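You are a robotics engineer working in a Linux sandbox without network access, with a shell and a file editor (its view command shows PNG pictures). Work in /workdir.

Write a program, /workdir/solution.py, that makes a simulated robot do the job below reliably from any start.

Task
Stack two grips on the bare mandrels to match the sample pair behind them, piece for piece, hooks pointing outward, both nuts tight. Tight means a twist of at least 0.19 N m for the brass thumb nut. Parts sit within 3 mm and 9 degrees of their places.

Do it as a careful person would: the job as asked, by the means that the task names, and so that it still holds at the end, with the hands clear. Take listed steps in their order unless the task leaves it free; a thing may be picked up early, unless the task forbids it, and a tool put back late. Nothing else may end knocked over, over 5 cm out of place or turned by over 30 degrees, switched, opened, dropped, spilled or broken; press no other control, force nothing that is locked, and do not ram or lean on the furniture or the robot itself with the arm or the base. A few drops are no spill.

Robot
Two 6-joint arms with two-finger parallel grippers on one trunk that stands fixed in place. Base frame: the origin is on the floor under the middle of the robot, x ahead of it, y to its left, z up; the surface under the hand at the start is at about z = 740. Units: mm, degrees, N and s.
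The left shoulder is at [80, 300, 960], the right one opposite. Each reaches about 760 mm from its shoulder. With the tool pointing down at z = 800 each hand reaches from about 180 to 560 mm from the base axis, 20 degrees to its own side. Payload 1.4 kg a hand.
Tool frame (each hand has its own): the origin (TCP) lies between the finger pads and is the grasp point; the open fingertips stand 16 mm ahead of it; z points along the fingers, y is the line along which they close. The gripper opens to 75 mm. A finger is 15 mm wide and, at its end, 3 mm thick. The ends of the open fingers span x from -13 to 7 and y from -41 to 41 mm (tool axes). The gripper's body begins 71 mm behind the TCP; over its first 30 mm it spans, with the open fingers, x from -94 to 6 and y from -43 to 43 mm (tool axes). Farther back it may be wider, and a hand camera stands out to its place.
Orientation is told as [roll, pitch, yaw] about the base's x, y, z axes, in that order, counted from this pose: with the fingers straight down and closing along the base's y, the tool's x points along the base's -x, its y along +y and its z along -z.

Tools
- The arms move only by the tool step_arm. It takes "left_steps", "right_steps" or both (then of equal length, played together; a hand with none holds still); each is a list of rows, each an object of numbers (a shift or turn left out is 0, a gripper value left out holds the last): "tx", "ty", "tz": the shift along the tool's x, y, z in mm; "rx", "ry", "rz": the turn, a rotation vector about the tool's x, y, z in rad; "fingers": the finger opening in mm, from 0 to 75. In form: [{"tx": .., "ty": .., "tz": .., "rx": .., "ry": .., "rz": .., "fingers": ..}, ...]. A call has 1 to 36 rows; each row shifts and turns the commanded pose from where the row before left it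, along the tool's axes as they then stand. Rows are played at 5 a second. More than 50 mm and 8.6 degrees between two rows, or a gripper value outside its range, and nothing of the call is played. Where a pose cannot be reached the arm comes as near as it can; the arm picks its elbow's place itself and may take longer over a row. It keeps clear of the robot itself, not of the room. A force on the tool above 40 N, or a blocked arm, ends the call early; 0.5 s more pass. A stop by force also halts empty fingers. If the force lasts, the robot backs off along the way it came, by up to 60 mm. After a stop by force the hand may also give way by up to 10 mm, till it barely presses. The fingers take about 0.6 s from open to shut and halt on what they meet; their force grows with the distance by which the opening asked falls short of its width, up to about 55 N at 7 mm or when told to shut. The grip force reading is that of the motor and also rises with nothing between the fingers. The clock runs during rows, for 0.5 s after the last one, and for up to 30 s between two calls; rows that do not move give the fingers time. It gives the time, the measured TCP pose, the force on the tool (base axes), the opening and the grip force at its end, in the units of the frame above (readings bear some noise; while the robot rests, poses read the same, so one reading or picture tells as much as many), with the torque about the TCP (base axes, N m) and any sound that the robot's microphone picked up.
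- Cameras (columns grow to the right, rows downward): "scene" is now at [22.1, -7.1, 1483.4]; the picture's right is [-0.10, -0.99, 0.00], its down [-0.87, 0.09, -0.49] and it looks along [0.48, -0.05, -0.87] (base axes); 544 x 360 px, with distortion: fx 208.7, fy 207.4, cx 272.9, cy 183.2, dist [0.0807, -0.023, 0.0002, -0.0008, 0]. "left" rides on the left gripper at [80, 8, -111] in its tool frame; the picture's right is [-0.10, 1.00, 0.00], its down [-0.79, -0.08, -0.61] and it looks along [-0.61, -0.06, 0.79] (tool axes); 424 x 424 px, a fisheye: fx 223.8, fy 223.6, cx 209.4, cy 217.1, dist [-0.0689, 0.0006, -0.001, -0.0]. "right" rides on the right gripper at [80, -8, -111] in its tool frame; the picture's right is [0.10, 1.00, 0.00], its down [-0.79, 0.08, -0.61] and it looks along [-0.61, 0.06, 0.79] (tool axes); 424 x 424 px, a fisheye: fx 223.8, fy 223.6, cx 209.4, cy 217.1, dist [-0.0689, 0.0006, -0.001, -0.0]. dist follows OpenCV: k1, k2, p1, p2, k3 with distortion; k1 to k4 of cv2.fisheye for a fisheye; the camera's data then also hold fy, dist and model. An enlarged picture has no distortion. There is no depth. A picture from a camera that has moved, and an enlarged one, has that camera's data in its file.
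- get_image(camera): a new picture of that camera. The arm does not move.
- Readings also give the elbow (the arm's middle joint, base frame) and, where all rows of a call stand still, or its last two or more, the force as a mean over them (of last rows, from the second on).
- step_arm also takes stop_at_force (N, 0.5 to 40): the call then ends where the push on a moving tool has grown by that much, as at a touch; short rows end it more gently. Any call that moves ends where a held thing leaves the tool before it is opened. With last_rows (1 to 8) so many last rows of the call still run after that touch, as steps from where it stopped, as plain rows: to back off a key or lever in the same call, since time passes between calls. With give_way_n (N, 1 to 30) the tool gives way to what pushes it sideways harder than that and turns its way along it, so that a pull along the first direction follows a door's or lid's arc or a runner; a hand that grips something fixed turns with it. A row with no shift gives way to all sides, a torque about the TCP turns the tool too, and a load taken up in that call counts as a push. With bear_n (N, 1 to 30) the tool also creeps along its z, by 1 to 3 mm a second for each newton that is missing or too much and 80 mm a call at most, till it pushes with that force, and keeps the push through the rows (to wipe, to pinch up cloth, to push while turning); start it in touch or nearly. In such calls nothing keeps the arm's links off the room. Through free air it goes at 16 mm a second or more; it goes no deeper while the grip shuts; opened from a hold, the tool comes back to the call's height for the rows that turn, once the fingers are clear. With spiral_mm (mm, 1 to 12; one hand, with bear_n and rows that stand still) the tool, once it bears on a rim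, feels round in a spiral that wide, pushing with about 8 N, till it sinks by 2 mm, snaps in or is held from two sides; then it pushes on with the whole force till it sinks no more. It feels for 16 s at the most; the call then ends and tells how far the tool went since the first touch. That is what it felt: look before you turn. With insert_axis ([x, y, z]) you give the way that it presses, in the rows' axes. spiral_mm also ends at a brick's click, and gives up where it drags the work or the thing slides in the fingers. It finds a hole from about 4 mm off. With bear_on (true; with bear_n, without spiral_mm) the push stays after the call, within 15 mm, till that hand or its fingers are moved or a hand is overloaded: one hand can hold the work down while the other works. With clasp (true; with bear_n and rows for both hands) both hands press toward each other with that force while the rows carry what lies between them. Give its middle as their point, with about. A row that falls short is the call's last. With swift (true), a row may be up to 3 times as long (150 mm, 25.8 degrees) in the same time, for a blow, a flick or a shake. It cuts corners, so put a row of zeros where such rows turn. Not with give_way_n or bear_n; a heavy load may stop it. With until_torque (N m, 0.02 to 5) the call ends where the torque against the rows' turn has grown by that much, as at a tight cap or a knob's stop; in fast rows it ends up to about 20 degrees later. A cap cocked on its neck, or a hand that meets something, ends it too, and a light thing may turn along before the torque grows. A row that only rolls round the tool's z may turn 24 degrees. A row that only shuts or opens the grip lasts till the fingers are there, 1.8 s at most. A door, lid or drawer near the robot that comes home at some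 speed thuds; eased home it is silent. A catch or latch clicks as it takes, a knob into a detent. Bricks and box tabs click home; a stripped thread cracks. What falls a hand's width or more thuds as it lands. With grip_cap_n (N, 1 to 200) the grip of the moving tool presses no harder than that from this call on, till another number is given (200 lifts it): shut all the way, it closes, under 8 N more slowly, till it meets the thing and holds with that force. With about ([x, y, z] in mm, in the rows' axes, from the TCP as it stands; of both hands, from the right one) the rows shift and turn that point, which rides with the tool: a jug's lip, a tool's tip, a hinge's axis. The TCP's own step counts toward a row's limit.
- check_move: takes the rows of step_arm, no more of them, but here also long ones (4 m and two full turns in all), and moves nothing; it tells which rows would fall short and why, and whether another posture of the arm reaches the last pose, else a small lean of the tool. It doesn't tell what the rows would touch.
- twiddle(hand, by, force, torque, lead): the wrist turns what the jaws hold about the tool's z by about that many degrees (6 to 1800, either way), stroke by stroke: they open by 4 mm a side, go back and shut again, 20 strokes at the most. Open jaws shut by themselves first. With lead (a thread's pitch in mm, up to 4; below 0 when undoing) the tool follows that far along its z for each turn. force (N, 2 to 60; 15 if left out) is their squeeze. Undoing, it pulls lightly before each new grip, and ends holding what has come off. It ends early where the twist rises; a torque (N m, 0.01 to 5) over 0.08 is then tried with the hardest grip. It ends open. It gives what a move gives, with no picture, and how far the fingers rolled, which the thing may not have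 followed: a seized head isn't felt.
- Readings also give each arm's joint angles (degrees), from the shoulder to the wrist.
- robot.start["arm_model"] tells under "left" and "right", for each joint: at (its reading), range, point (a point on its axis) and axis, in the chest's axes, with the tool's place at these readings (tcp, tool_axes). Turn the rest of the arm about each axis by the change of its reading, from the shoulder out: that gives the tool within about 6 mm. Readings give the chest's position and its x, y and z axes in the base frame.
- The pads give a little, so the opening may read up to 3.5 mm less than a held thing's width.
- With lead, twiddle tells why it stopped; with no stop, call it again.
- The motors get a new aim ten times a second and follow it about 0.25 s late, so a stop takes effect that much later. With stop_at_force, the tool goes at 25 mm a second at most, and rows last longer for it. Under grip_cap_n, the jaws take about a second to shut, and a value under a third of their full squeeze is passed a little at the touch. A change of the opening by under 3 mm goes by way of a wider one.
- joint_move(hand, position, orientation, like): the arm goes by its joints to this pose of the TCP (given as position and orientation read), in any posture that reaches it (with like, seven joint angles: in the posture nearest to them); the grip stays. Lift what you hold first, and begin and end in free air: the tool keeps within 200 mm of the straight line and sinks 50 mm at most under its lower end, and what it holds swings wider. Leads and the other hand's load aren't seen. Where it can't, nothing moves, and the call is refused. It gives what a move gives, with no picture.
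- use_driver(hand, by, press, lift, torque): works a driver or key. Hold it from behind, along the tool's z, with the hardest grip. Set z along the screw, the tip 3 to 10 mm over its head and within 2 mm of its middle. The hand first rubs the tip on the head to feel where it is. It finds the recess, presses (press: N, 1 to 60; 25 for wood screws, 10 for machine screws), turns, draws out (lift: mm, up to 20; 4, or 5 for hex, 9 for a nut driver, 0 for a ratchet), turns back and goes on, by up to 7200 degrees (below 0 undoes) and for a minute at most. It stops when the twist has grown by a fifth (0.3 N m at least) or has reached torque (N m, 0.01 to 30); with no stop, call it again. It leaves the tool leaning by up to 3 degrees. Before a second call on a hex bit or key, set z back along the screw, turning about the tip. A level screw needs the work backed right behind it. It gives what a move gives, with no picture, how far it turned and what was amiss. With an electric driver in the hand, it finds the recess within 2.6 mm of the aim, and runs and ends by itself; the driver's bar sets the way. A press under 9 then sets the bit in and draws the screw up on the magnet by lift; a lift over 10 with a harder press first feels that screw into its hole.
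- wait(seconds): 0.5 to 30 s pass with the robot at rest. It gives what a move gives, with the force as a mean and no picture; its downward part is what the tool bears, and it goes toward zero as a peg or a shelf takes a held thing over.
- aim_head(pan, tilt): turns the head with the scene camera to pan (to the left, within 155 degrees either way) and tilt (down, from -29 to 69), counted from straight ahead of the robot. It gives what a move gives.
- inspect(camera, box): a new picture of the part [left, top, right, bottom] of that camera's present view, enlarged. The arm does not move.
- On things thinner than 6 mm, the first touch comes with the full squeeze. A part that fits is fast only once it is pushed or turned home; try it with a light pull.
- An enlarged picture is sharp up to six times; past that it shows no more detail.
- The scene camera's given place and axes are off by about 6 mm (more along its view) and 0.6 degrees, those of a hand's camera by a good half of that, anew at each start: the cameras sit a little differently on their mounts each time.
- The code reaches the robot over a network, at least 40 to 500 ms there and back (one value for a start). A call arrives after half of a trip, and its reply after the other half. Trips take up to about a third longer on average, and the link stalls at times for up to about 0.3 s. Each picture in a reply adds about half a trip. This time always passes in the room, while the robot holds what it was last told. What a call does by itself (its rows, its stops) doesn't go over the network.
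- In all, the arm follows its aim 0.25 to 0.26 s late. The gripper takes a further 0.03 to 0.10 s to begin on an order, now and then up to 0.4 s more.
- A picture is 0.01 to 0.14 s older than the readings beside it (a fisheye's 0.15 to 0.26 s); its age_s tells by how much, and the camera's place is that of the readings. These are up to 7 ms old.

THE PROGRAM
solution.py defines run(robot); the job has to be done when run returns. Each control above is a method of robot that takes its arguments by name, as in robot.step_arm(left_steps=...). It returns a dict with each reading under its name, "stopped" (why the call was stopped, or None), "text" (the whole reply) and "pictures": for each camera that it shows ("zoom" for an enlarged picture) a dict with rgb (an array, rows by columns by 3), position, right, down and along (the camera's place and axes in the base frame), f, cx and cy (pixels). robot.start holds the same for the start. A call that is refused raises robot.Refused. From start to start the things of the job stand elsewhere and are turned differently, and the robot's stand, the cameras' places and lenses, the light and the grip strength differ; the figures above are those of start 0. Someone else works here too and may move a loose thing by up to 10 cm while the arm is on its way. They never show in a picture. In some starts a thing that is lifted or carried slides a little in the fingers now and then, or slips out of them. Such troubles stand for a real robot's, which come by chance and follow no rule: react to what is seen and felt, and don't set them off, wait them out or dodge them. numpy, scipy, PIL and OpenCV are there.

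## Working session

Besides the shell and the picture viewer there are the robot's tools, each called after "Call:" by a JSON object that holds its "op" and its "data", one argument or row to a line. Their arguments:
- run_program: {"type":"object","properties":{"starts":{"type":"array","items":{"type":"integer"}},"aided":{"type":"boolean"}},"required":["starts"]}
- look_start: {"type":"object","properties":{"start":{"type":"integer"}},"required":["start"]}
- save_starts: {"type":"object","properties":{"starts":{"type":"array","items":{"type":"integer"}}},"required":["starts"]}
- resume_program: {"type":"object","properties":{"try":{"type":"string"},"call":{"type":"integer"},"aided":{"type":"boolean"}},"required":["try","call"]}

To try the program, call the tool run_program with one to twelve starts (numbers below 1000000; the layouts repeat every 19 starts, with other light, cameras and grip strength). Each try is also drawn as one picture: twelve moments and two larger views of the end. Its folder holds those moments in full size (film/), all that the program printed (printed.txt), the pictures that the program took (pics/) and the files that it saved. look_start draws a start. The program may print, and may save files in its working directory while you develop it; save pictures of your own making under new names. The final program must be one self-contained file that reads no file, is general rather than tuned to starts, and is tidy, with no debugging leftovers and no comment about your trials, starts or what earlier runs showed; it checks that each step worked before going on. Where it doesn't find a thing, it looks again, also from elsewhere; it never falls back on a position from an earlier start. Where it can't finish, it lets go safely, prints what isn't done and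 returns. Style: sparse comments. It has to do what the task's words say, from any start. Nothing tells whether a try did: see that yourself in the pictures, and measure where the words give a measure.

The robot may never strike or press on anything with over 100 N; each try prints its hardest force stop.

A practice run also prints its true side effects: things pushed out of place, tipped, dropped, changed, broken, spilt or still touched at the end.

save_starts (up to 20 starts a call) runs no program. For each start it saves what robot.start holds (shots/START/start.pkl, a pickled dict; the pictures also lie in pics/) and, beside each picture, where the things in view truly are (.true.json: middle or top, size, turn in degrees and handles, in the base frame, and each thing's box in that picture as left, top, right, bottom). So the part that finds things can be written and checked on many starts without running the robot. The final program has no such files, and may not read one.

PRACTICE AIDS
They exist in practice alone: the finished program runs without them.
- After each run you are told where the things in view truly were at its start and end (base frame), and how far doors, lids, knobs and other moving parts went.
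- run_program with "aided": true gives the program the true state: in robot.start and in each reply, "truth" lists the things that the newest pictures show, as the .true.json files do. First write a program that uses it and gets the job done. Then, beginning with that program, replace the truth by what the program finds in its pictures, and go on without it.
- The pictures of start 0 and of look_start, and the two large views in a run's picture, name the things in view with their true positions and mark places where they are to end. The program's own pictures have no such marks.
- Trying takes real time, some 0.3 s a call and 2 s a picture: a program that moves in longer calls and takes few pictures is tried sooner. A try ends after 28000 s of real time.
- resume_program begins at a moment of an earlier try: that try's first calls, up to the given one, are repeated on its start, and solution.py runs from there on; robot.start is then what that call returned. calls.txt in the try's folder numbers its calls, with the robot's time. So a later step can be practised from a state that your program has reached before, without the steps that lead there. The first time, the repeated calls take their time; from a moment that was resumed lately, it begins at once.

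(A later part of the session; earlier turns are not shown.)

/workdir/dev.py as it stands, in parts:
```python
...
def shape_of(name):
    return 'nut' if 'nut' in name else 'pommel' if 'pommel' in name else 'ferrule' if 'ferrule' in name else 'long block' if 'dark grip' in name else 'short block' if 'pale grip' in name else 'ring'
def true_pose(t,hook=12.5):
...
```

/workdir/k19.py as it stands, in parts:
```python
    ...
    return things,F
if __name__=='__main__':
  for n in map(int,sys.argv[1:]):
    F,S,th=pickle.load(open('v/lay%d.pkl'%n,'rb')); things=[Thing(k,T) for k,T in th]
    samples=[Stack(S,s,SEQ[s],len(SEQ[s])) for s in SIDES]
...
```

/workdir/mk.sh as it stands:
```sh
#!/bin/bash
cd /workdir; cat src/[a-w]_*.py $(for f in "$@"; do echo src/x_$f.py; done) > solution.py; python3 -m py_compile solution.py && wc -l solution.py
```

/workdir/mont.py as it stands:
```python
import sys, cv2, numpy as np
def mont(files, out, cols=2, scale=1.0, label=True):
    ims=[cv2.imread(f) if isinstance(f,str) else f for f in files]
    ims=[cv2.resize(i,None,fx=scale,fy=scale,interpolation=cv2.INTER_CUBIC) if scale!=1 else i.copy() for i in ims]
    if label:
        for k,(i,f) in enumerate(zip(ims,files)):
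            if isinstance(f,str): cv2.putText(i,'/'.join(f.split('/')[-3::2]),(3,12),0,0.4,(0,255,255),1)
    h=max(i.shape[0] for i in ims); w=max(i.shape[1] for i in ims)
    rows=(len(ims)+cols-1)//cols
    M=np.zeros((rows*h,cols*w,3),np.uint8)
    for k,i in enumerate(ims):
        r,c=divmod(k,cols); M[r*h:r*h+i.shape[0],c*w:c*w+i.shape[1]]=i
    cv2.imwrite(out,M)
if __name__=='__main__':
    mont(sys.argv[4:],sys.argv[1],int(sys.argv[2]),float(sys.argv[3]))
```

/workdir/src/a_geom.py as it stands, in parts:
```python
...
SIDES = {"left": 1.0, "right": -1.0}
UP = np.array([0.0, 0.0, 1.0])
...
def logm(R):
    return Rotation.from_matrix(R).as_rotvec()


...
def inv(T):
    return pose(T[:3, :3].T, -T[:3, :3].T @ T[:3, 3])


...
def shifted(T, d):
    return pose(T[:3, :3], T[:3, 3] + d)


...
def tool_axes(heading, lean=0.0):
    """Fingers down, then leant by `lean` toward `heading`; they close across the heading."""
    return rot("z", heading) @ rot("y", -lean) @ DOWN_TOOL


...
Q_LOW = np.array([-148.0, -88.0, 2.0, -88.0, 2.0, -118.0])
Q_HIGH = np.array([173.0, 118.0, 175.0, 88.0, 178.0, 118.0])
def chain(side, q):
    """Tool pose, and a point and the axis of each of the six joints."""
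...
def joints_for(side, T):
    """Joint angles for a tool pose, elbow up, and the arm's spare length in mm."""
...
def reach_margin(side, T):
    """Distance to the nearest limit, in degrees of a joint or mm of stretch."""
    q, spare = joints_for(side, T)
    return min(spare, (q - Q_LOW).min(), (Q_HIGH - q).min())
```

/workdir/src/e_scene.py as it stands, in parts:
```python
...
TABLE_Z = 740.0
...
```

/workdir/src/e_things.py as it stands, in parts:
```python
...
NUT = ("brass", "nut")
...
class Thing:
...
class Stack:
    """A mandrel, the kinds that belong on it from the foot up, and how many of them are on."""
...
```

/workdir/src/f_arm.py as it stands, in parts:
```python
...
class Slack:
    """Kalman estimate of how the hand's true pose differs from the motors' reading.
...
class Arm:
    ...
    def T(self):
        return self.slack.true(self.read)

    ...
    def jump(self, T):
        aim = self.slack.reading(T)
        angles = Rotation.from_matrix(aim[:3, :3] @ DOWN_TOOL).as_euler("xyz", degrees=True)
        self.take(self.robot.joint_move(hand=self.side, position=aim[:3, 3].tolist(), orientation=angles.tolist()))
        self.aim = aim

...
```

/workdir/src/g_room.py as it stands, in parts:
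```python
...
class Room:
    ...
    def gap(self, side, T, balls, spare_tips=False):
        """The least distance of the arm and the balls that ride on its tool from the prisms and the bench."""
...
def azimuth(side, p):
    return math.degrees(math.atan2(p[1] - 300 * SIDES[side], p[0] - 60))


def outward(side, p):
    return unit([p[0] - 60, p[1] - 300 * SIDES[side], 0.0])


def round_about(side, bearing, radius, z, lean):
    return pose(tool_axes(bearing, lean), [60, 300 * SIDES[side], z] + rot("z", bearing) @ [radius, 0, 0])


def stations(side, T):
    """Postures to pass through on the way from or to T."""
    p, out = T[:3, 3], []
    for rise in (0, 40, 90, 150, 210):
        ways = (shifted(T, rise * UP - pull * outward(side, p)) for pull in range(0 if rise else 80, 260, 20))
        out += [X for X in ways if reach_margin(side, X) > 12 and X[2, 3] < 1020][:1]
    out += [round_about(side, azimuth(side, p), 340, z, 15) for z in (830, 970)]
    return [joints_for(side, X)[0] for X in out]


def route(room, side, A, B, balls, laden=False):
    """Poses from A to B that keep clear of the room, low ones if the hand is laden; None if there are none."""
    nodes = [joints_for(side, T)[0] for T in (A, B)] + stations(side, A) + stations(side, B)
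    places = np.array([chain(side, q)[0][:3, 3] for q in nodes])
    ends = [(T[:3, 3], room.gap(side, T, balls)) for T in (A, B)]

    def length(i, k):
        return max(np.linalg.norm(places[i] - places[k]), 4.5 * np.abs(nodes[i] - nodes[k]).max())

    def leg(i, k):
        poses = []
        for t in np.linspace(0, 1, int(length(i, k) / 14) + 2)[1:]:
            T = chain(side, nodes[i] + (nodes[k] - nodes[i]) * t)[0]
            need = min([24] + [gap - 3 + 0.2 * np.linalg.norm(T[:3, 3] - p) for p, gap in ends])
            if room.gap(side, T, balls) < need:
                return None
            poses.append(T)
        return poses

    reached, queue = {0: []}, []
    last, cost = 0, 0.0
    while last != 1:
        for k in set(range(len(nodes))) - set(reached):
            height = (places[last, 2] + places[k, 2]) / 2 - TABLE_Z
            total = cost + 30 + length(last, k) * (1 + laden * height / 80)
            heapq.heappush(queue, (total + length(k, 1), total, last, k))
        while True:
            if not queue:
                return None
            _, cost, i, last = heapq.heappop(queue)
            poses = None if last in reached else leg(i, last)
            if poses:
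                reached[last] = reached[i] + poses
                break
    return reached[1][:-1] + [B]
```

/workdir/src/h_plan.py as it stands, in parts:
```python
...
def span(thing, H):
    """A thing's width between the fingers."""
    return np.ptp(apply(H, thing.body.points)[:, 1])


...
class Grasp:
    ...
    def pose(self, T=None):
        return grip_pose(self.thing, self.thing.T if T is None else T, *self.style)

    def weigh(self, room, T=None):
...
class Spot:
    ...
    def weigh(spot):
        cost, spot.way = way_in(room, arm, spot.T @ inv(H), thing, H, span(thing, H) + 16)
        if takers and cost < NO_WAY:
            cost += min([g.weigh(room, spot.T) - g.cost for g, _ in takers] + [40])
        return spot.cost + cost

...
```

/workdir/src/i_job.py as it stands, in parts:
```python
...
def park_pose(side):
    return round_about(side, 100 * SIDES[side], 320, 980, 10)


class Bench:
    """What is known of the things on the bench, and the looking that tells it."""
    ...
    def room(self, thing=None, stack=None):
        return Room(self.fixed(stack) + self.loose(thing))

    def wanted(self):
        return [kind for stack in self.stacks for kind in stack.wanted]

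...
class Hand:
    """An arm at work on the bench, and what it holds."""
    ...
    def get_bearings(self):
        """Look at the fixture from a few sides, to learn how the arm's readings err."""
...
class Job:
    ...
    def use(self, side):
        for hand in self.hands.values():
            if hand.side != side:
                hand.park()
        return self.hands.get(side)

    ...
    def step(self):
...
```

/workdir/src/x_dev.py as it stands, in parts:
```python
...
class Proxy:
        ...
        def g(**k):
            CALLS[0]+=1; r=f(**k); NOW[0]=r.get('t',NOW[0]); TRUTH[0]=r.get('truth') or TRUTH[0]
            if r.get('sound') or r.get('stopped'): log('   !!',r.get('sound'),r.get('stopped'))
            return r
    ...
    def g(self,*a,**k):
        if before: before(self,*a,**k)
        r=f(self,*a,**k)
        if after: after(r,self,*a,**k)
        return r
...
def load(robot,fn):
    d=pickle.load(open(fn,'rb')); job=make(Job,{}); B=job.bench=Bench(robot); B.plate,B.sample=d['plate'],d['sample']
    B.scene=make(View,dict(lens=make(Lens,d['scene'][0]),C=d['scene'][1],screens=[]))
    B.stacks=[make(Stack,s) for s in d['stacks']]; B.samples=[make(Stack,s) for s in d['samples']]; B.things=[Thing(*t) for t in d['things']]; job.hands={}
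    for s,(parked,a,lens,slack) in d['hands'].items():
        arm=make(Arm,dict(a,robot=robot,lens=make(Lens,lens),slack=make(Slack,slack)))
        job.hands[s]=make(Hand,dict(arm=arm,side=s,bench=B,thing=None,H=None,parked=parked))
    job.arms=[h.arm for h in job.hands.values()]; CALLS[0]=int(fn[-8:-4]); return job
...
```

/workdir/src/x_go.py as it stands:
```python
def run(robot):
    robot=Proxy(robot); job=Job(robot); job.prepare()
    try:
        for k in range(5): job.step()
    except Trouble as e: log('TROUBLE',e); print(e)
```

View /workdir/v/a.png

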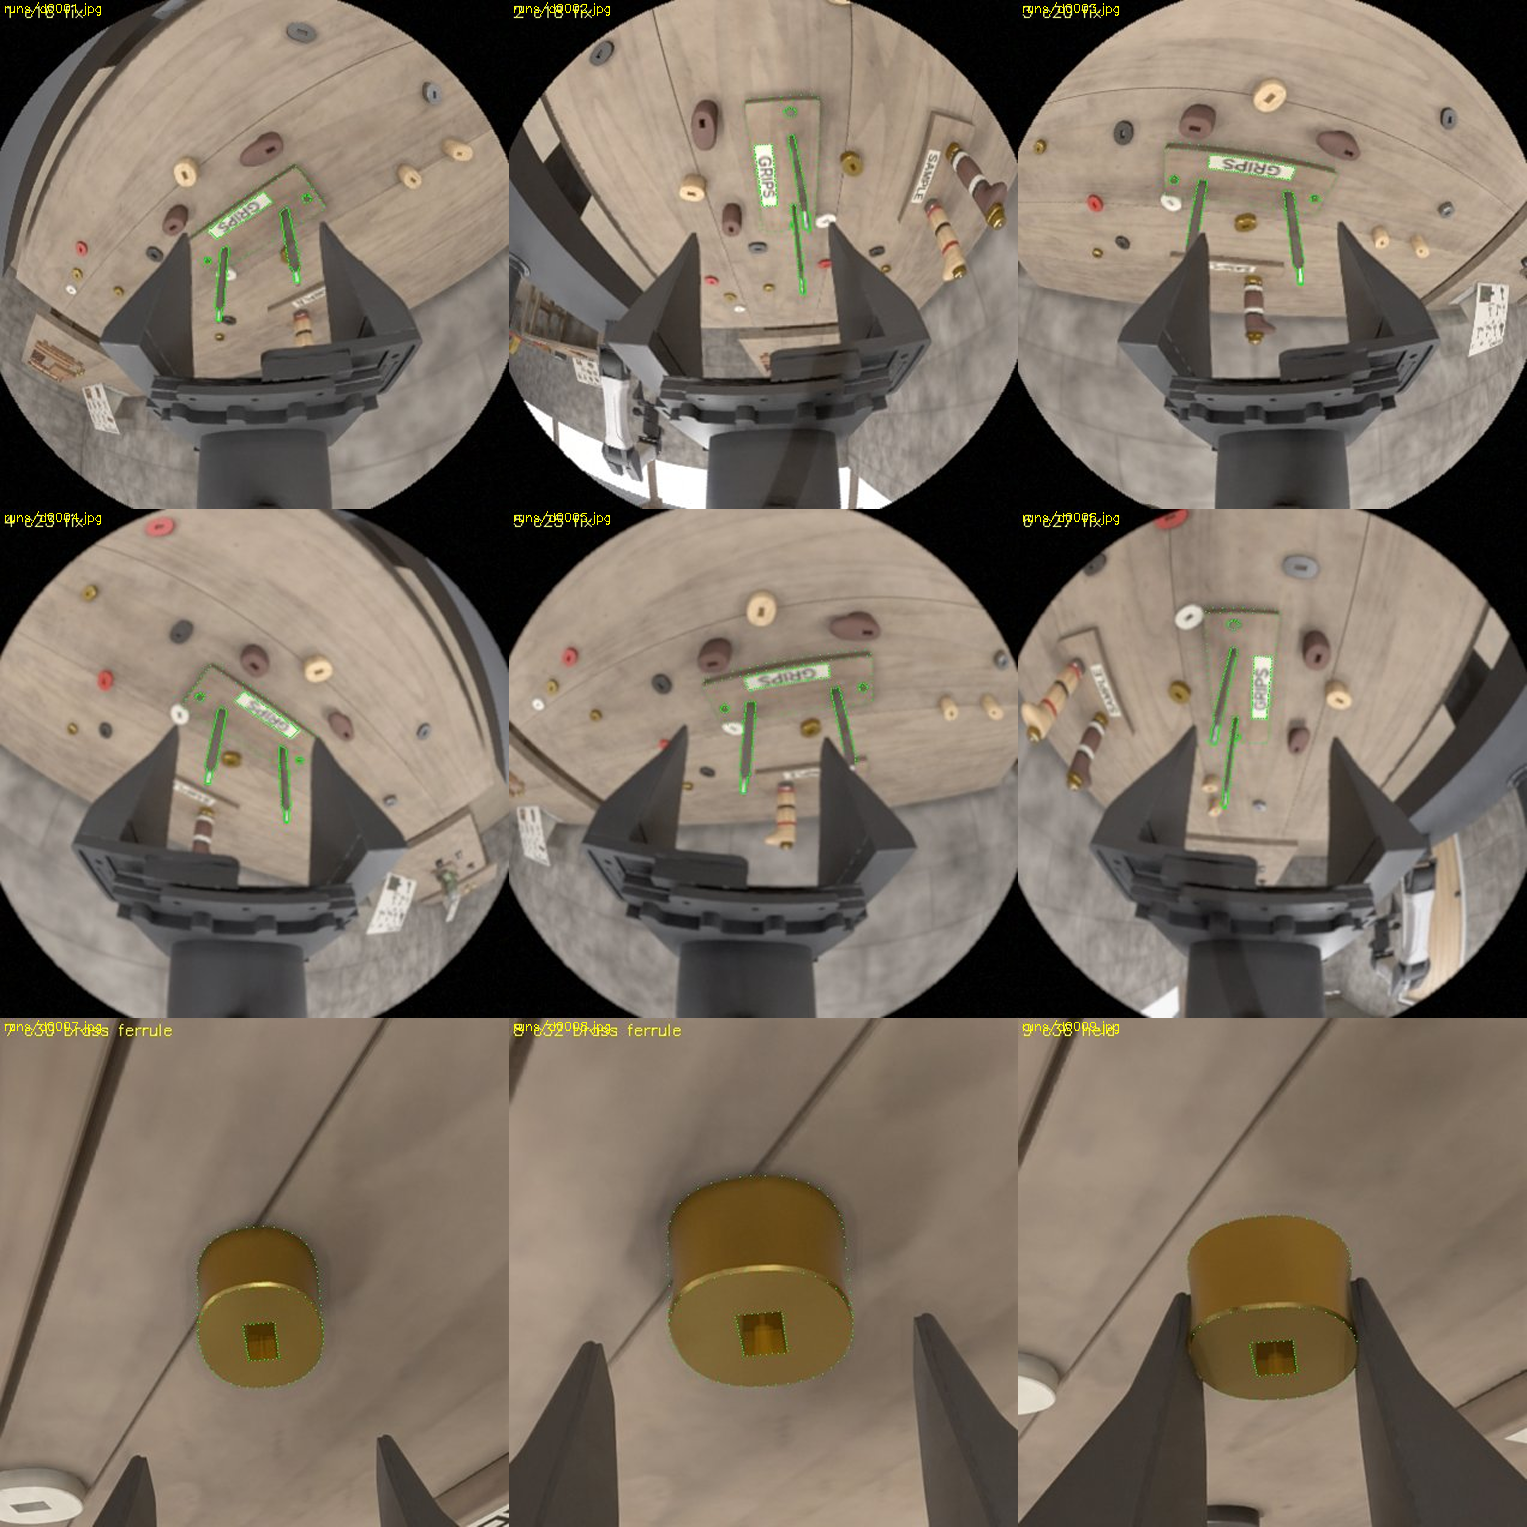

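```bash
cd /workdir && python3 - <<'EOF'
s=open('src/g_room.py').read()
a=s.index("def stations"); b=s.index("def route(")
s=s[:a]+'''def stations(side, T, scatter):
    """Postures to pass through on the way from or to T, with `scatter` more of them at random."""
    p, q, out = T[:3, 3], joints_for(side, T)[0], []
    for rise in (0, 40, 90, 150, 210):
        ways = (shifted(T, rise * UP - pull * outward(side, p)) for pull in range(0 if rise else 80, 260, 10))
        out += [X for X in ways if reach_margin(side, X) > 10 and X[2, 3] < 1020][:1]
    out += [round_about(side, azimuth(side, p), 340, z, 15) for z in (830, 970)]
    out = [joints_for(side, X)[0] for X in out] + [q + [0, -a, 0, a / 2, 0, 0] for a in (8, 16, 26)]
    out += list(q + [0, -12, 5, 0, 0, 0] + np.random.default_rng(0).normal(0, [7, 9, 12, 12, 12, 20], (scatter, 6)))
    return [q for q in out if np.all(q > Q_LOW + 3) and np.all(q < Q_HIGH - 3) and q[2] > 26]


'''+'''def route(room, side, A, B, balls, laden=False):
    """Poses from A to B that keep clear of the room, low ones if the hand is laden; None if there are none."""
    for scatter, clearance in ((0, 24), (25, 18), (60, 10)):
        nodes = [joints_for(side, T)[0] for T in (A, B)] + stations(side, A, scatter) + stations(side, B, scatter)
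        poses = shortest_way(room, side, nodes, balls, clearance, laden)
        if poses:
            return poses[:-1] + [B]
    return None


def shortest_way(room, side, nodes, balls, clearance, laden):
    """The way from the first posture to the second over any of the others."""
    poses = [chain(side, q)[0] for q in nodes]
    places, gaps = [T[:3, 3] for T in poses], [room.gap(side, T, balls) for T in poses]

    def needed(p):
        return min([clearance] + [gaps[k] - 3 + 0.15 * np.linalg.norm(p - places[k]) for k in (0, 1)])

    def length(i, k):
        return max(np.linalg.norm(places[i] - places[k]), 4.5 * np.abs(nodes[i] - nodes[k]).max())

    def leg(i, k):
        way = []
        for t in np.linspace(0, 1, int(length(i, k) / 14) + 2)[1:]:
            way.append(chain(side, nodes[i] + (nodes[k] - nodes[i]) * t)[0])
            if room.gap(side, way[-1], balls) < needed(way[-1][:3, 3]):
                return None
        return way

    free = {k for k, gap in enumerate(gaps) if gap >= needed(places[k])}
    reached, queue, last, cost = {0: []}, [], 0, 0.0
    while last != 1:
        for k in free - set(reached):
            height = (places[last][2] + places[k][2]) / 2 - TABLE_Z
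            total = cost + 30 + length(last, k) * (1 + laden * height / 80)
            heapq.heappush(queue, (total + length(k, 1), total, last, k))
        way = None
        while not way:
            if not queue:
                return None
            _, cost, i, last = heapq.heappop(queue)
            way = None if last in reached else leg(i, last)
        reached[last] = reached[i] + way
    return reached[1]
'''
open('src/g_room.py','w').write(s)
EOF
cat > fake.py <<'EOF'
from dev import *
import time
SEQ={'left':[('brass','ferrule'),('black','ring'),('white','ring'),('dark','long block'),('white','ring'),('black','ring'),('dark','pommel'),('brass','ring'),NUT],
'right':[('steel','ferrule'),('red','ring'),('pale','short block'),('black','ring'),('pale','short block'),('red','ring'),('pale','pommel'),NUT]}
ROWS=[0]; LINES=[]
def make(cls,d): o=cls.__new__(cls); o.__dict__.update(d); return o
def play(s,aims,**k):
    ROWS[0]+=len(aims)+4; s.aim=s.read=aims[-1]
    s.width=s.opening if s.opening else span(s.hand.thing,s.hand.H) if s.hand.thing else 28
Arm.play=play
Slack.true=lambda s,T:T; Slack.reading=lambda s,T,r=0:T
Bench.sight_thing=lambda *a,**k:True; Bench.sight_fixture=lambda *a,**k:True; Hand.sight_held=lambda s:setattr(s.arm,'width',span(s.thing,s.H))
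_pick=Hand.pick
def pick(h,g): LINES.append('%s %s (%d,%d) %s p%d c%.1f'%(h.side[0],g.thing.name,*g.thing.T[:2,3],g.style,g.play,g.weigh(h.bench.room(g.thing)))); return _pick(h,g)
Hand.pick=pick
_sw=shortest_way
def shortest_way(room,side,nodes,balls,c,l):
    if c<24: LINES.append('   route retry %d'%c)
    return _sw(room,side,nodes,balls,c,l)
def build(F,S,things):
    job=make(Job,{}); B=job.bench=Bench(None); B.plate,B.sample=F,S; B.things=things
    B.stacks=[Stack(F,s,SEQ[s]) for s in SIDES]; B.samples=[Stack(S,s,SEQ[s],len(SEQ[s])) for s in SIDES]; job.hands={}
    for s in SIDES:
        arm=make(Arm,dict(side=s,slack=Slack(s),read=park_pose(s),aim=park_pose(s),opening=75,width=75))
        job.hands[s]=arm.hand=make(Hand,dict(arm=arm,side=s,bench=B,thing=None,H=None,parked=True))
    job.arms=[h.arm for h in job.hands.values()]; return job
if __name__=='__main__':
  for n in map(int,sys.argv[2:]):
    F,S,th=pickle.load(open('v/lay%d.pkl'%n,'rb')); job=build(F,S,[Thing(k,T) for k,T in th]); ROWS[0]=0; LINES.clear(); t0=time.time(); err=''
    try:
        for s in SIDES: job.use(s).get_bearings()
        for k in range(60):
            if job.bench.wanted(): job.step()
    except Trouble as e: err=str(e)
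    if sys.argv[1]=='v': print('\n'.join(LINES))
    print(n,[s.count for s in job.bench.stacks],'picks',sum(l[0]!=' ' for l in LINES),'retries',sum(l[0]==' ' for l in LINES),'sim %.0f s'%(ROWS[0]/5),'cpu %.0f'%(time.time()-t0),err)
EOF
export OMP_NUM_THREADS=1; (python3 fake.py q 24 25 26 27 28 > v/o1.txt 2>&1 &); python3 fake.py v 19;  python3 fake.py q 20 21 22 23; cat v/o1.txt
```

```text
l brass ferrule (567,14) (180, 30, 4.5, 0) p10 c3.8
l black ring (282,237) (0, 30, 3.0, 0) p10 c4.3
r white ring (335,-462) (180, 20, 3.0, 0) p10 c0.8
l white ring (280,-39) (0, 30, 3.0, 0) p10 c2.5
l dark long block (389,-74) (180, 30, 10.0, 0) p10 c2.9
l steel ferrule (440,367) (180, 20, 4.5, 0) p10 c0.4
r steel ferrule (350,-79) (180, 30, 4.5, 0) p10 c3.6
r red ring (556,-248) (0, 30, 3.0, 0) p10 c2.7
r pale short block (345,-3) (180, 30, 7.0, 0) p10 c3.1
r black ring (418,-175) (180, 30, 3.0, 0) p10 c1.8
l pale short block (547,261) (0, 20, 7.0, 0) p10 c0.4
r pale short block (279,0) (180, 30, 7.0, 0) p10 c1.8
r red ring (298,-293) (180, 30, 3.0, 0) p10 c2.7
l pale pommel (545,368) (0, 20, 7.0, 0) p10 c0.7
r pale pommel (279,0) (180, 30, 7.0, 0) p10 c1.8
r brass nut (427,-339) (0, 25, 3.5, 0) p10 c0.9
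r white ring (540,-106) (330, 10, 3.0, 0) p10 c9.4
l white ring (280,0) (180, 30, 3.0, 0) p10 c1.7
r black ring (662,-212) (0, 35, 3.0, 0) p10 c1.4
l black ring (280,0) (180, 30, 3.0, 0) p10 c1.7
r dark pommel (388,105) (180, 20, 7.0, 0) p10 c0.5
l dark pommel (314,0) (180, 30, 7.0, 0) p10 c2.2
r brass ring (324,-384) (180, 20, 3.0, 0) p10 c0.6
l brass ring (280,0) (0, 30, 3.0, 0) p10 c1.7
r brass nut (706,-285) (0, 44, 3.5, 0) p10 c1.8
l brass nut (315,0) (285, 25, 3.5, 0) p10 c0.8
19 [9, 8] picks 26 retries 0 sim 897 s cpu 39 
20 [9, 8] picks 22 retries 0 sim 684 s cpu 62 
21 [9, 8] picks 23 retries 0 sim 734 s cpu 40 
22 [9, 8] picks 27 retries 0 sim 918 s cpu 58 
23 [9, 5] picks 19 retries 0 sim 637 s cpu 42 no way to get the next piece
24 [8, 8] picks 23 retries 0 sim 739 s cpu 40 no way to get the next piece
25 [9, 8] picks 23 retries 0 sim 716 s cpu 35 
26 [9, 8] picks 23 retries 0 sim 710 s cpu 40 
27 [9, 8] picks 24 retries 0 sim 793 s cpu 35 
28 [9, 8] picks 24 retries 0 sim 809 s cpu 42 
```

```bash
cd /workdir && sed -i 's/range(5)/range(6)/' src/x_go.py && ./mk.sh dev go
```

```text
1710 solution.py
```

Call:
{"op": "run_program", "data": {
  "starts": [0,1,2],
  "aided": true
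}}

```text
start 0: the program ran to its end; ended at 111 s after 53 calls; force stops 0; side effects: none; picture: runs/019_start0/film.png
truly, at the start (base frame, mm): brass ferrule middle [578.0, 14.0, 748.0], turned 123.0 degrees; black horn ring middle [673.0, -214.0, 744.0], turned -156.0 degrees; white bone ring middle [550.0, -107.0, 744.0], turned 37.0 degrees; dark grip block middle [399.0, -75.0, 760.0], turned 84.0 degrees; white bone ring middle [345.0, -464.0, 744.0], turned 78.0 degrees; black horn ring middle [292.0, 237.0, 744.0], turned -147.0 degrees; dark hooked pommel middle [396.0, 93.0, 756.0], turned -99.0 degrees; brass end ring middle [334.0, -386.0, 744.0], turned -64.0 degrees; steel ferrule middle [450.0, 367.0, 748.0], turned -29.0 degrees; red resin ring middle [566.0, -250.0, 744.0], turned 12.0 degrees; pale grip block middle [557.0, 262.0, 754.0], turned -148.0 degrees; black horn ring middle [429.0, -176.0, 744.0], turned 177.0 degrees; pale grip block middle [355.0, -4.0, 754.0], turned 156.0 degrees; red resin ring middle [308.0, -294.0, 744.0], turned 115.0 degrees; pale hooked pommel middle [560.0, 380.0, 756.0], turned 64.0 degrees; brass thumb nut middle [438.0, -340.0, 746.0], turned 30.0 degrees
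truly, at the end (base frame, mm): brass ferrule middle [495.0, 60.0, 764.0], turned 90.0 degrees; black horn ring middle [673.0, -214.0, 744.0], turned -156.0 degrees; white bone ring middle [550.0, -107.0, 744.0], turned 37.0 degrees; dark grip block middle [399.0, -75.0, 760.0], turned 84.0 degrees; white bone ring middle [345.0, -464.0, 744.0], turned 78.0 degrees; black horn ring middle [267.0, 300.0, 744.0], turned -148.0 degrees; dark hooked pommel middle [396.0, 93.0, 756.0], turned -99.0 degrees; brass end ring middle [334.0, -386.0, 744.0], turned -64.0 degrees; steel ferrule middle [450.0, 367.0, 748.0], turned -29.0 degrees; red resin ring middle [566.0, -250.0, 744.0], turned 12.0 degrees; pale grip block middle [557.0, 262.0, 754.0], turned -148.0 degrees; black horn ring middle [429.0, -176.0, 744.0], turned 177.0 degrees; pale grip block middle [355.0, -4.0, 754.0], turned 156.0 degrees; red resin ring middle [308.0, -294.0, 744.0], turned 115.0 degrees; pale hooked pommel middle [560.0, 380.0, 756.0], turned 64.0 degrees; brass thumb nut middle [438.0, -340.0, 746.0], turned 30.0 degrees
the black ring is not where it was

start 1: the program ran to its end; ended at 170 s after 100 calls; force stops 0; side effects: none; picture: runs/019_start1/film.png
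truly, at the start (base frame, mm): brass ferrule middle [270.0, 704.0, 748.0], turned 173.0 degrees; black horn ring middle [306.0, 244.0, 744.0], turned 35.0 degrees; white bone ring middle [583.0, 362.0, 744.0], turned -55.0 degrees; dark grip block middle [452.0, 116.0, 760.0], turned 105.0 degrees; white bone ring middle [297.0, -25.0, 744.0], turned -166.0 degrees; black horn ring middle [392.0, 578.0, 744.0], turned -92.0 degrees; dark hooked pommel middle [275.0, 471.0, 756.0], turned 80.0 degrees; brass end ring middle [497.0, -137.0, 744.0], turned -12.0 degrees; steel ferrule middle [333.0, 321.0, 748.0], turned -172.0 degrees; red resin ring middle [315.0, 99.0, 744.0], turned 42.0 degrees; pale grip block middle [473.0, 464.0, 754.0], turned 3.0 degrees; black horn ring middle [554.0, 248.0, 744.0], turned -39.0 degrees; pale grip block middle [504.0, 368.0, 754.0], turned -92.0 degrees; red resin ring middle [662.0, 105.0, 744.0], turned 80.0 degrees; pale hooked pommel middle [461.0, 619.0, 756.0], turned 145.0 degrees; brass thumb nut middle [394.0, 71.0, 746.0], turned -91.0 degrees
truly, at the end (base frame, mm): brass ferrule middle [270.0, 704.0, 748.0], turned 173.0 degrees; black horn ring middle [306.0, 244.0, 744.0], turned 35.0 degrees; white bone ring middle [583.0, 362.0, 744.0], turned -55.0 degrees; dark grip block middle [452.0, 116.0, 760.0], turned 105.0 degrees; white bone ring middle [297.0, -25.0, 744.0], turned -166.0 degrees; black horn ring middle [392.0, 578.0, 744.0], turned -92.0 degrees; dark hooked pommel middle [275.0, 471.0, 756.0], turned 80.0 degrees; brass end ring middle [497.0, -137.0, 744.0], turned -12.0 degrees; steel ferrule middle [445.0, 240.0, 764.0], turned 90.0 degrees; red resin ring middle [445.0, 240.0,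 776.0], turned -89.0 degrees; pale grip block middle [421.0, 490.0, 754.0], turned 10.0 degrees; black horn ring middle [554.0, 248.0, 744.0], turned -39.0 degrees; pale grip block middle [504.0, 368.0, 754.0], turned -92.0 degrees; red resin ring middle [662.0, 105.0, 744.0], turned 80.0 degrees; pale hooked pommel middle [461.0, 619.0, 756.0], turned 145.0 degrees; brass thumb nut middle [394.0, 71.0, 746.0], turned -91.0 degrees
the pale short block is not where it was

start 2: the program ran to its end; ended at 136 s after 63 calls; force stops 0; side effects: none; picture: runs/019_start2/film.png
truly, at the start (base frame, mm): brass ferrule middle [493.0, -150.0, 748.0], turned 10.0 degrees; black horn ring middle [595.0, -192.0, 744.0], turned 175.0 degrees; white bone ring middle [487.0, 175.0, 744.0], turned -179.0 degrees; dark grip block middle [413.0, 7.0, 760.0], turned 10.0 degrees; white bone ring middle [650.0, -128.0, 744.0], turned 69.0 degrees; black horn ring middle [476.0, 335.0, 744.0], turned -24.0 degrees; dark hooked pommel middle [358.0, 270.0, 756.0], turned -157.0 degrees; brass end ring middle [634.0, -388.0, 744.0], turned 97.0 degrees; steel ferrule middle [351.0, -5.0, 748.0], turned -73.0 degrees; red resin ring middle [600.0, 22.0, 744.0], turned -95.0 degrees; pale grip block middle [531.0, 254.0, 754.0], turned -19.0 degrees; black horn ring middle [315.0, -231.0, 744.0], turned -107.0 degrees; pale grip block middle [575.0, -62.0, 754.0], turned -177.0 degrees; red resin ring middle [299.0, -114.0, 744.0], turned 179.0 degrees; pale hooked pommel middle [561.0, 177.0, 756.0], turned -115.0 degrees; brass thumb nut middle [415.0, -385.0, 746.0], turned -103.0 degrees
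truly, at the end (base frame, mm): brass ferrule middle [493.0, -150.0, 748.0], turned 10.0 degrees; black horn ring middle [595.0, -192.0, 744.0], turned 175.0 degrees; white bone ring middle [487.0, 175.0, 744.0], turned -179.0 degrees; dark grip block middle [413.0, 7.0, 760.0], turned 10.0 degrees; white bone ring middle [650.0, -128.0, 744.0], turned 69.0 degrees; black horn ring middle [476.0, 335.0, 744.0], turned -24.0 degrees; dark hooked pommel middle [358.0, 270.0, 756.0], turned -157.0 degrees; brass end ring middle [634.0, -388.0, 744.0], turned 97.0 degrees; steel ferrule middle [495.0, -60.0, 764.0], turned -91.0 degrees; red resin ring middle [600.0, 22.0, 744.0], turned -95.0 degrees; pale grip block middle [531.0, 254.0, 754.0], turned -19.0 degrees; black horn ring middle [315.0, -231.0, 744.0], turned -107.0 degrees; pale grip block middle [575.0, -62.0, 754.0], turned -177.0 degrees; red resin ring middle [299.0, -114.0, 744.0], turned 179.0 degrees; pale hooked pommel middle [561.0, 177.0, 756.0], turned -115.0 degrees; brass thumb nut middle [415.0, -385.0, 746.0], turned -103.0 degrees
something is under the fingers at the red ring
```

```bash
cd /workdir && sed -n '/STEP/,$p' runs/019_start2/log.txt | cut -c1-170; sed -n '/THREAD/,$p' runs/019_start1/log.txt | cut -c1-170 | head -50
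```

```text
  27   75.7 STEP real 76 [0, 0]
  27   75.7 PICK right steel ferrule [354.2   2.6] 106 (0, 30, 4.5, 0) 5 way (array([ 0.,  0., 12.]), array([ 0. ,  0. , 39.4]))
  28   81.2       play r 10 T [358.9  -4.6 804.2] lag [ 3.  -1.9  3.2] [-0.  -0.6  0. ] F [ 5.   3.2 -0.6] Mz -0.01 w 37.9
  29   81.2    see steel ferrule True 0.63 off [ 6.5  5.5 -3.   0.2 -0.3  1.2] -> [5.3 3.9 1.3] d0007
  30   83.4       play r 3 T [349.5   2.1 799.7] lag [ 1.8 -1.1  1.9] [-0.1 -0.3  0.1] F [-1.  -1.1  1. ] Mz 0.03 w 37.9
  31   84.9       play r 3 T [350.3   3.1 772.5] lag [1.5 0.7 0.8] [ 0.  -0.2 -0. ] F [-1.8 -2.4  2.1] Mz 0.04 w 37.9
  32   84.9    see steel ferrule True 0.62 off [ 0.5 -0.5 -1.   0.5 -0.4 -0.3] -> [ 0.4 -0.5 -0.3] d0008
  33   87.1       play r 3 T [350.9   2.3 763.6] lag [1.4 1.2 2.7] [-0.  -0.2  0.1] F [ 0.3 -0.4  0.3] Mz 0.00 w 37.9
  34   88.2       play r 1 T [350.5   1.6 760.8] lag [0.9 0.9 2. ] [-0.2  0.   0.2] F [ 0.  -0.4  1.2] Mz 0.00 w 37.9
  35   89.9       play r 1 T [351.5   2.6 761.3] lag [1.9 1.9 2.4] [ 0.3 -0.4  0. ] F [0.7 0.6 2. ] Mz -0.03 w 27.0
  36   91.7       play r 5 T [350.    2.1 794.1] lag [-1.   0.3 -6.9] [-0.2  0.5  0.1] F [-0.5  1.1 -1.8] Mz 0.02 w 27.0
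  37   91.7    held 0.63 0.65 moved [-2.7  0.1  1.3 -0.2 -0.1  0.1] d0009
  37   91.7 THREAD steel ferrule right
  38   96.2       play r 14 T [496.  -56.4 944.9] lag [-0.8  0.  -1. ] [-0.   0.2  0.4] F [-4.3 -1.2 -1.8] Mz 0.04 w 27.0
  39   96.2    held 0.70 0.70 moved [-1.   0.4  0.5  0.2  0.1 -0.4] d0010
  40   98.1       play r 2 T [495.9 -54.5 932.3] lag [-2.   1.1 -3.2] [-0.3  0.6  0.2] F [-7.  -3.6 -2.6] Mz 0.07 w 27.0
  41   98.1    held 0.68 0.68 moved [-0.7 -0.5 -0.1  0.   0.1 -0.2] d0011
  42   98.1    fixture True 0.50 off [-2.7  1.8  5.6 -0.5  0.5  0.7] ['d0012', 'd0013']
  43  100.7       play r 1 T [498.9 -57.  930. ] lag [ 0.1 -1.   0.1] [-0.1 -0.1 -0.4] F [-4.6 -1.7 -1. ] Mz -0.07 w 27.0
  44  100.7    held 0.69 0.69 moved [ 1.   0.6 -0.3  0.   0.   0.2] d0014
  45  100.7    fixture True 0.53 off [ 0.1 -1.9  1.8 -0.3 -0.2 -0. ] ['d0015', 'd0016']
  46  103.3       play r 2 T [497.4 -55.6 922.4] lag [ 0.2 -0.8 -1.4] [-0.3  0.  -0.2] F [ 2.2  1.1 -0.2] Mz 0.01 w 27.0
  46  103.3    press from [  -0.2    0.     2.5    0.4   -0.2 -179.9]
  47  105.0       play r 4 T [496.2 -56.1 907.8] lag [-1.  -1.3 -3.5] [-0.4  0.3 -0.3] F [2.8 0.7 0.1] Mz 0.00 w 27.0
  47  105.0    pressed True [   0.3   -1.3  -12.1    0.5   -0.6 -179.9]
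  47  105.0    press from [   0.3   -1.3  -12.1    0.5   -0.6 -179.9]
  48  107.3       play r 7 T [497.3 -54.  888.9] lag [0.1 0.7 1.4] [ 0.4 -0.  -0. ] F [-2.  -0.1  0.2] Mz -0.01 w 27.0
  49  108.5       play r 2 T [497.1 -54.4 888.3] lag [-0.8  2.4  0.9] [ 0.6 -0.1  0.1] F [-4.4 -0.5 -1.1] Mz -0.04 w 27.0
  49  108.5    pressed True [  -1.7   -0.3  -31.6   -0.9    0.1 -176.5]
  50  111.4       play r 10 T [497.1 -53.7 830.7] lag [-0.9  2.9  7. ] [ 0.8 -0.2  0.3] F [0.4 0.6 1.9] Mz 0.00 w 27.0
  50  111.4    let go [496.3 -51.6 810.8]
  51  113.0       play r 2 T [496.9 -54.  829.3] lag [-1.1  2.6  5.6] [ 0.8 -0.3  0.4] F [-0.3  0.3  0.9] Mz -0.03 w 45.0
  52  115.8       play r 9 T [497.6 -55.7 948.5] lag [0.3 0.2 2.6] [ 0.3 -0.3  0.5] F [0.7 0.1 0. ] Mz 0.03 w 45.0
  52  115.8    threaded True
  52  115.8 STEP real 108 [0, 1]
  52  115.8 PICK right red ring [ 302.5 -105.3] -1 (0, 30, 3.0, 0) 10 way (array([ 0.,  0., 12.]), array([ 0. ,  0. , 32.9]))
  53  122.1       play r 19 T [ 304.6 -103.2  807.4] lag [ 6.3  2.1 14.4] [-0.7  1.9  2.6] F [-0.6 -2.6  1.4] Mz 0.08 w 47.8
  54  122.1    see red ring True 0.61 off [-0.2 -1.  -0.6  0.   0.5 -1.1] -> [-0.1 -0.8 -1.1] d0017
  55  123.9       play r 4 T [ 304.9 -102.4  806.7] lag [13.   5.8 48.8] [-1.3  3.8  6.1] F [0.6 0.1 0. ] Mz 0.08 w 47.8
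  56  123.9    see red ring True 0.56 off [-0.1 -0.   0.1 -0.4  0.6  0.3] -> [-0.2 -0.1  0.3] d0018
  57  125.6       play r 6 T [ 304.9 -102.7  806.6] lag [19.9  9.2 83.1] [-1.9  5.7  9.3] F [ 0.3 -0.4  0.8] Mz 0.04 w 47.8
  58  126.6       play r 6 T [ 304.9 -102.8  806.6] lag [ 26.9  12.5 117.4] [-2.6  7.6 12.5] F [ 0.3 -0.2  0.5] Mz -0.02 w 47.8
  59  127.7       play r 12 T [ 304.9 -102.8  806.6] lag [ 33.8  15.9 163.6] [-3.2  9.5 15.6] F [1.2 0.6 1. ] Mz 0.01 w 47.8
  60  128.7       play r 8 T [ 304.8 -102.8  806.6] lag [ 40.6  19.3 209.8] [-3.8 11.4 18.8] F [0.8 0.8 0.4] Mz 0.05 w 47.8
  61  129.8       play r 8 T [ 304.8 -102.8  806.5] lag [ 47.4  22.6 255.9] [-4.4 13.2 22. ] F [0.3 0.1 0.8] Mz 0.02 w 47.8
  62  130.8       play r 8 T [ 304.8 -102.8  806.5] lag [ 54.3  26.  302. ] [-5.  15.1 25.2] F [0.  0.3 0. ] Mz 0.01 w 47.8
  63  135.4       play r 20 T [ 391.5  -30.1 1041.8] lag [ 93.1  76.9 249.3] [-5.1 13.2 22.7] F [-4.4 -3.  -4.3] Mz -0.01 w 47.8
  63  135.4 TROUBLE something is under the fingers at the red ring
  38   82.3 THREAD steel ferrule right
  39   89.8       play l 32 T [442.3 247.6 945.8] lag [-1.2  1.6 -0.5] [ 0.2 -0.1  0.3] F [0.7 0.6 0.2] Mz 0.02 w 26.6
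  40   89.8    held 0.66 0.66 moved [-0.9 -1.1  0.2  0.3 -0.2 -0.6] d0010
  41   91.0       play l 2 T [443.7 245.9 935.8] lag [-2.3  2.5  0.2] [ 0.3 -0.  -0. ] F [0.3 1.  0.3] Mz 0.01 w 26.6
  42   91.0    held 0.64 0.65 moved [ 0.1 -0.1 -0.4  0.  -0.   0. ] d0011
  43   91.0    fixture True 0.55 off [-2.5 -2.7  3.2 -0.5  0.3 -0.3] ['d0012', 'd0013']
  44   92.5       play l 2 T [445.9 245.3 928.1] lag [-1.1  2.6  0.7] [ 0.3 -0.3 -0.4] F [-0.2 -0.3 -0.3] Mz 0.03 w 26.6
  45   92.5    held 0.63 0.63 moved [ 0.   0.   0.3 -0.1 -0.   0.2] d0014
  46   92.5    fixture True 0.57 off [ 0.2 -0.1  2.7 -0.3 -0.  -0.1] ['d0015', 'd0016']
  47   93.8       play l 1 T [445.4 244.5 924.2] lag [-0.5  2.   0.5] [ 0.  -0.3 -0.2] F [1.  0.2 0.2] Mz 0.00 w 26.6
  48   94.6       play l 1 T [443.8 245.6 922.6] lag [-1.5  2.5 -1.1] [-0.1  0.1  0.1] F [-4.8 -0.1 -1.6] Mz 0.06 w 26.6
  49   95.4       play l 1 T [445.  243.9 924.2] lag [-1.2  1.2 -1.1] [-0.3  0.2 -0.1] F [-0.3 -0.4 -0.8] Mz 0.00 w 26.6
  50   96.2       play l 1 T [445.5 244.4 924.6] lag [-0.5  0.5 -0.7] [-0.2  0.2 -0.1] F [-2.   0.3 -1. ] Mz -0.02 w 26.6
  51   97.0       play l 1 T [445.3 244.8 922.9] lag [ 0.1  0.2 -2. ] [-0.1  0.1 -0.2] F [5.1 0.4 0.4] Mz -0.01 w 26.6
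  51   97.0    press from [ 0.3  0.6  2.7  0.1  0.1 -0. ]
  52   98.3       play l 4 T [445.  245.8 912.7] lag [-0.2  1.1  0.4] [-0.1 -0.1 -0.1] F [-1.7 -0.3  0.4] Mz 0.00 w 26.6
  52   98.3    pressed True [-0.7  0.3 -7.6  0.3  0.1  0. ]
  52   98.3    press from [-0.7  0.3 -7.6  0.3  0.1  0. ]
  53  100.7       play l 9 T [444.1 244.6 887.2] lag [-1.1 -0.2  3.2] [-0.4 -0.3 -0.1] F [0.8 0.4 0.6] Mz 0.01 w 26.6
  53  100.7    pressed True [  0.6  -0.5 -33.    0.5  -0.2   0.1]
  54  102.3       play l 5 T [444.7 245.4 850.8] lag [-0.6  0.3  1.2] [-0.3 -0.   0. ] F [ 0.1  0.1 -0.2] Mz 0.03 w 26.6
  54  102.3    let go [443.7 241.8 830.5]
  55  103.5       play l 2 T [444.5 245.5 850.3] lag [-0.8  0.4  0.7] [-0.2 -0.1 -0.1] F [0.3 0.  0.7] Mz 0.02 w 44.6
  56  105.5       play l 7 T [442.5 246.4 943. ] lag [-2.2  1.3 -3.2] [0.  0.3 0. ] F [ 3.5 -0.4 -0.2] Mz 0.00 w 44.6
  56  105.5    threaded True
  56  105.5 STEP real 105 [0, 1]
  56  105.5 PICK left red ring [314.6  99.6] 42 (0, 20, 3.0, 0) 10 way (array([ 0.,  0., 12.]), array([ 0. ,  0. , 32.7]))
  57  112.9       play l 24 T [312.4  99.1 792.4] lag [ 0.4  1.9 -0.6] [-0.1  0.1  0. ] F [0.9 0.1 1.4] Mz -0.04 w 47.6
  58  112.9    see red ring True 0.55 off [ 1.8  0.3 -1.4  0.   0.5  1.2] -> [ 1.3 -0.1  1.2] d0017
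  59  114.1       play l 2 T [311.8  98.4 772.9] lag [-0.9  2.5  0.1] [ 0.1 -0.   0.1] F [-4.4  3.6  0.9] Mz -0.01 w 47.6
  60  114.1    see red ring True 0.52 off [-0.1  0.8 -1.2  0.1  0.6  0.4] -> [-0.3  0.7  0.4] d0018
  61  115.7       play l 4 T [312.8  97.1 761.5] lag [-0.4  1.4  1.3] [ 0.3 -0.2 -0.3] F [-0.6  0.6  1.3] Mz 0.00 w 47.6
  62  117.3       play l 1 T [312.8  95.6 761.6] lag [-0.4 -0.1  1.4] [-0.1 -0.2 -0.2] F [-0.5  0.1  0.8] Mz -0.04 w 26.5
  63  118.7       play l 4 T [311.5  99.  789.5] lag [-0.8  0.8 -3.5] [ 0.1  0.1 -0.2] F [-0.8 -0.5 -1.6] Mz -0.05 w 26.5
  64  118.7    held 0.58 0.58 moved [ 0.6 -0.5  1.  -0.2  0.5 -0.8] d0019
  64  118.7 THREAD red ring right
  65  125.4       play l 28 T [441.5 247.1 948.6] lag [-2.5 -0.3  2. ] [ 0.1 -0.3 -0.2] F [ 1.5 -0.6  1.3] Mz 0.01 w 26.5
  66  125.4    held 0.63 0.63 moved [-1.3 -0.9 -0.5  0.1 -0.2 -0.1] d0020
  67  126.9       play l 3 T [446.5 247.1 935.9] lag [-1.1  0.6  1.8] [ 0.1 -0.4 -0.1] F [-7.4 -0.3 -1.5] Mz 0.05 w 26.5
  68  126.9    held 0.62 0.62 moved [-0.4  0.1 -0.3 -0.2  0.2 -0.2] d0021
  69  126.9    fixture True 0.57 off [-0.6 -0.1  1.1 -0.5 -0.1  0. ] ['d0022', 'd0023']
  70  128.4       play l 2 T [443.5 246.4 923.2] lag [-2.4  1.1 -3.2] [ 0.2  0.4 -0.1] F [3. 0. 1.] Mz -0.03 w 26.5
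  71  128.4    held 0.60 0.60 moved [-0.1 -0.1  0.6  0.  -0.1  0.4] d0024
  72  128.4    fixture True 0.60 off [ 0.5  1.3  2.4 -0.1 -0.1  0.3] ['d0025', 'd0026']
  73  129.8       play l 1 T [444.1 245.3 924. ] lag [-3.2  0.7 -3.9] [ 0.2  0.8 -0.3] F [-0.9  0.3 -1. ] Mz 0.02 w 26.5
  74  130.5       play l 1 T [444.9 246.2 925.5] lag [-3.2  1.1 -3.1] [0.2 0.9 0. ] F [ 2.7 -1.4 -1. ] Mz -0.05 w 26.5
  74  130.5    press from [-0.4 -0.   4.8 -0.1 -0.1  0.3]
  75  132.1       play l 5 T [447.1 246.4 918.8] lag [-1.   1.2  4.8] [ 0.  -0.2  0.1] F [2.9 0.5 4. ] Mz 0.00 w 26.5
  76  132.9       play l 1 T [447.1 245.5 918.7] lag [-2.5  0.4  4.7] [ 0.  -0.1  0.1] F [-7.2  0.5  0. ] Mz -0.01 w 26.5
  77  133.9       play l 2 T [447.2 246.5 919.1] lag [0.6 1.3 5.1] [ 0.  -0.4  0.1] F [2.1 0.6 2.1] Mz 0.03 w 26.5
```

```bash
cd /workdir && sed -n '/^  77 /,$p' runs/019_start1/log.txt | cut -c1-150 | head -32; cat > src/x_chk.py <<'EOF'
def run(robot):
    A=Arm(robot,'right'); L=Arm(robot,'left'); L.jump(park_pose('left')); A.jump(pose(tool_axes(0,20),(380,-250,900)))
    def chk(T):
        rows=[]; last=A.aim
        for X in [T]:
            D=inv(last)@X; rows.append(dict(zip(("tx","ty","tz","rx","ry","rz"),map(float,[*D[:3,3],*logm(D[:3,:3])]))))
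        return robot.check_move(right_steps=rows)
    r=chk(pose(tool_axes(-1,30),(304,-103,765))); print(r)
    r=chk(pose(tool_axes(-1,30),(400,-103,765))); print(r)
    rng=np.random.default_rng(1); out=[]
    while len(out)<500:
        p=np.array([rng.uniform(230,420),rng.uniform(-520,120),rng.choice([760,790,850,950])]); T=pose(tool_axes(azimuth('right',p)+rng.uniform(-110,110),rng.uniform(-10,50)),p)
        if reach_margin('right',T)<3: continue
        out.append((T,chk(T)['text']))
    pickle.dump(out,open('chk.pkl','wb'))
EOF
./mk.sh dev chk
```

```text
  77  133.9       play l 2 T [447.2 246.5 919.1] lag [0.6 1.3 5.1] [ 0.  -0.4  0.1] F [2.1 0.6 2.1] Mz 0.03 w 26.5
  78  135.1       play l 3 T [448.3 246.5 919.1] lag [-2.8  1.3  5.1] [ 0.  -0.2  0.1] F [-4.  -0.2 -0.5] Mz 0.03 w 26.5
  79  136.6       play l 5 T [447.8 246.7 919.3] lag [2.8 1.5 5.2] [-0.  -1.   0.1] F [ 3.6 -0.4  3. ] Mz 0.05 w 26.5
  80  138.4       play l 6 T [449.8 245.6 918.9] lag [-2.8  0.4  4.9] [ 0.  -0.2  0.1] F [-2.7  0.3  0.6] Mz -0.01 w 26.5
  81  140.2       play l 6 T [448.6 246.1 919.2] lag [5.1 1.  5. ] [-0.1 -1.7  0. ] F [ 3.3 -0.4  2.8] Mz 0.02 w 26.5
  81  140.2    pressed False [-0.2  4.6 -1.6  2.4 -0.3  0.3]
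  82  142.0       play l 6 T [443.7 246.5 945. ] lag [-1.2  0.8 -1.7] [-0.1 -0.2  0.2] F [-2.6 -1.  -1.5] Mz 0.00 w 26.5
  83  143.1       play l 2 T [445.3 247.6 938.1] lag [-0.9  2.7  0.6] [-0.  -0.   0.3] F [ 7.5 -0.6  1.3] Mz 0.01 w 26.5
  84  143.1    held 0.62 0.62 moved [ 0.3 -0.   0.2  0.1 -0.  -0.4] d0027
  85  143.1    fixture True 0.58 off [ 0.4 -0.9  0.7 -0.2 -0.  -0.1] ['d0028', 'd0029']
  86  144.6       play l 2 T [446.2 246.6 928.8] lag [0.4 3.2 1.9] [ 0.2 -0.2 -0.1] F [0.3 0.3 1.6] Mz 0.01 w 26.5
  87  144.6    held 0.62 0.62 moved [ 0.  -0.1  0.1 -0.1  0.   0.2] d0030
  88  144.6    fixture True 0.59 off [-0.4 -0.8  1.2  0.3  0.2 -0.3] ['d0031', 'd0032']
  89  145.9       play l 1 T [444.2 245.4 922.3] lag [-0.4  2.5 -0.3] [ 0.2  0.1 -0.2] F [ 1.6 -0.1  0.4] Mz 0.00 w 26.5
  90  146.7       play l 1 T [444.  245.7 921.5] lag [-1.3  2.2 -3.2] [0.1 0.3 0.1] F [ 0.9 -0.7  0.4] Mz 0.00 w 26.5
  91  147.5       play l 1 T [445.2 245.1 925.5] lag [-1.1  1.2 -2.2] [-0.   0.4 -0.1] F [-1.8  0.  -1. ] Mz -0.02 w 26.5
  92  148.2       play l 1 T [445.4 246.  925.3] lag [-0.6  1.2 -1.3] [-0.2  0.4 -0.1] F [0.9 0.3 0.6] Mz 0.01 w 26.5
  93  149.0       play l 1 T [445.2 246.5 925. ] lag [-0.4  1.6 -0.8] [-0.3  0.3 -0.1] F [ 0.8 -0.1  0.5] Mz 0.00 w 26.5
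  93  149.0    press from [-0.4  0.3  4.6  0.  -0.1 -0. ]
  94  150.7       play l 5 T [444.7 245.5 911.9] lag [-0.9  0.6  0.6] [-0.1  0.  -0.2] F [-0.4  0.6 -0.5] Mz -0.06 w 26.5
  94  150.7    pressed True [ 0.5 -0.2 -8.6  0.3  0.1 -0.1]
  94  150.7    press from [ 0.5 -0.2 -8.6  0.3  0.1 -0.1]
  95  152.9       play l 8 T [444.1 243.5 885.9] lag [-1.4 -1.5  1.9] [-0.5  0.  -0.1] F [-0.5  0.1  0.8] Mz 0.02 w 26.5
  95  152.9    pressed True [  2.7  -0.7 -34.5   0.3  -0.3  -0. ]
  96  154.5       play l 5 T [444.4 244.5 853.1] lag [-1.1 -0.7  2.8] [-0.5 -0.1 -0. ] F [-0.5  0.1  1.4] Mz -0.01 w 26.5
  96  154.5    let go [443.2 239.9 832.7]
  97  155.6       play l 2 T [444.2 244.1 852.4] lag [-1.3 -1.1  2.1] [-0.5 -0.2  0. ] F [ 0.  -0.1  0.4] Mz 0.01 w 44.5
  98  157.6       play l 7 T [444.7 243.4 946.6] lag [-0.3 -2.7  0.2] [-0.3  0.1 -0.3] F [4.7 0.3 0.4] Mz -0.01 w 44.5
  98  157.6    threaded True
  98  157.6 STEP real 165 [0, 2]
  98  157.6 PICK left pale short block [469.5 465. ] 8 (0, 20, 7.0, 0) 10 way (array([ 0.,  0., 12.]), array([ 0. ,  0. , 48.7]))
  99  170.2       play l 28 T [464.1 463.9 815. ] lag [-1.1 -0.5  2. ] [-0.3 -0.5 -0.4] F [ 1.  -0.2  1.4] Mz -0.04 w 49.8
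1720 solution.py
```

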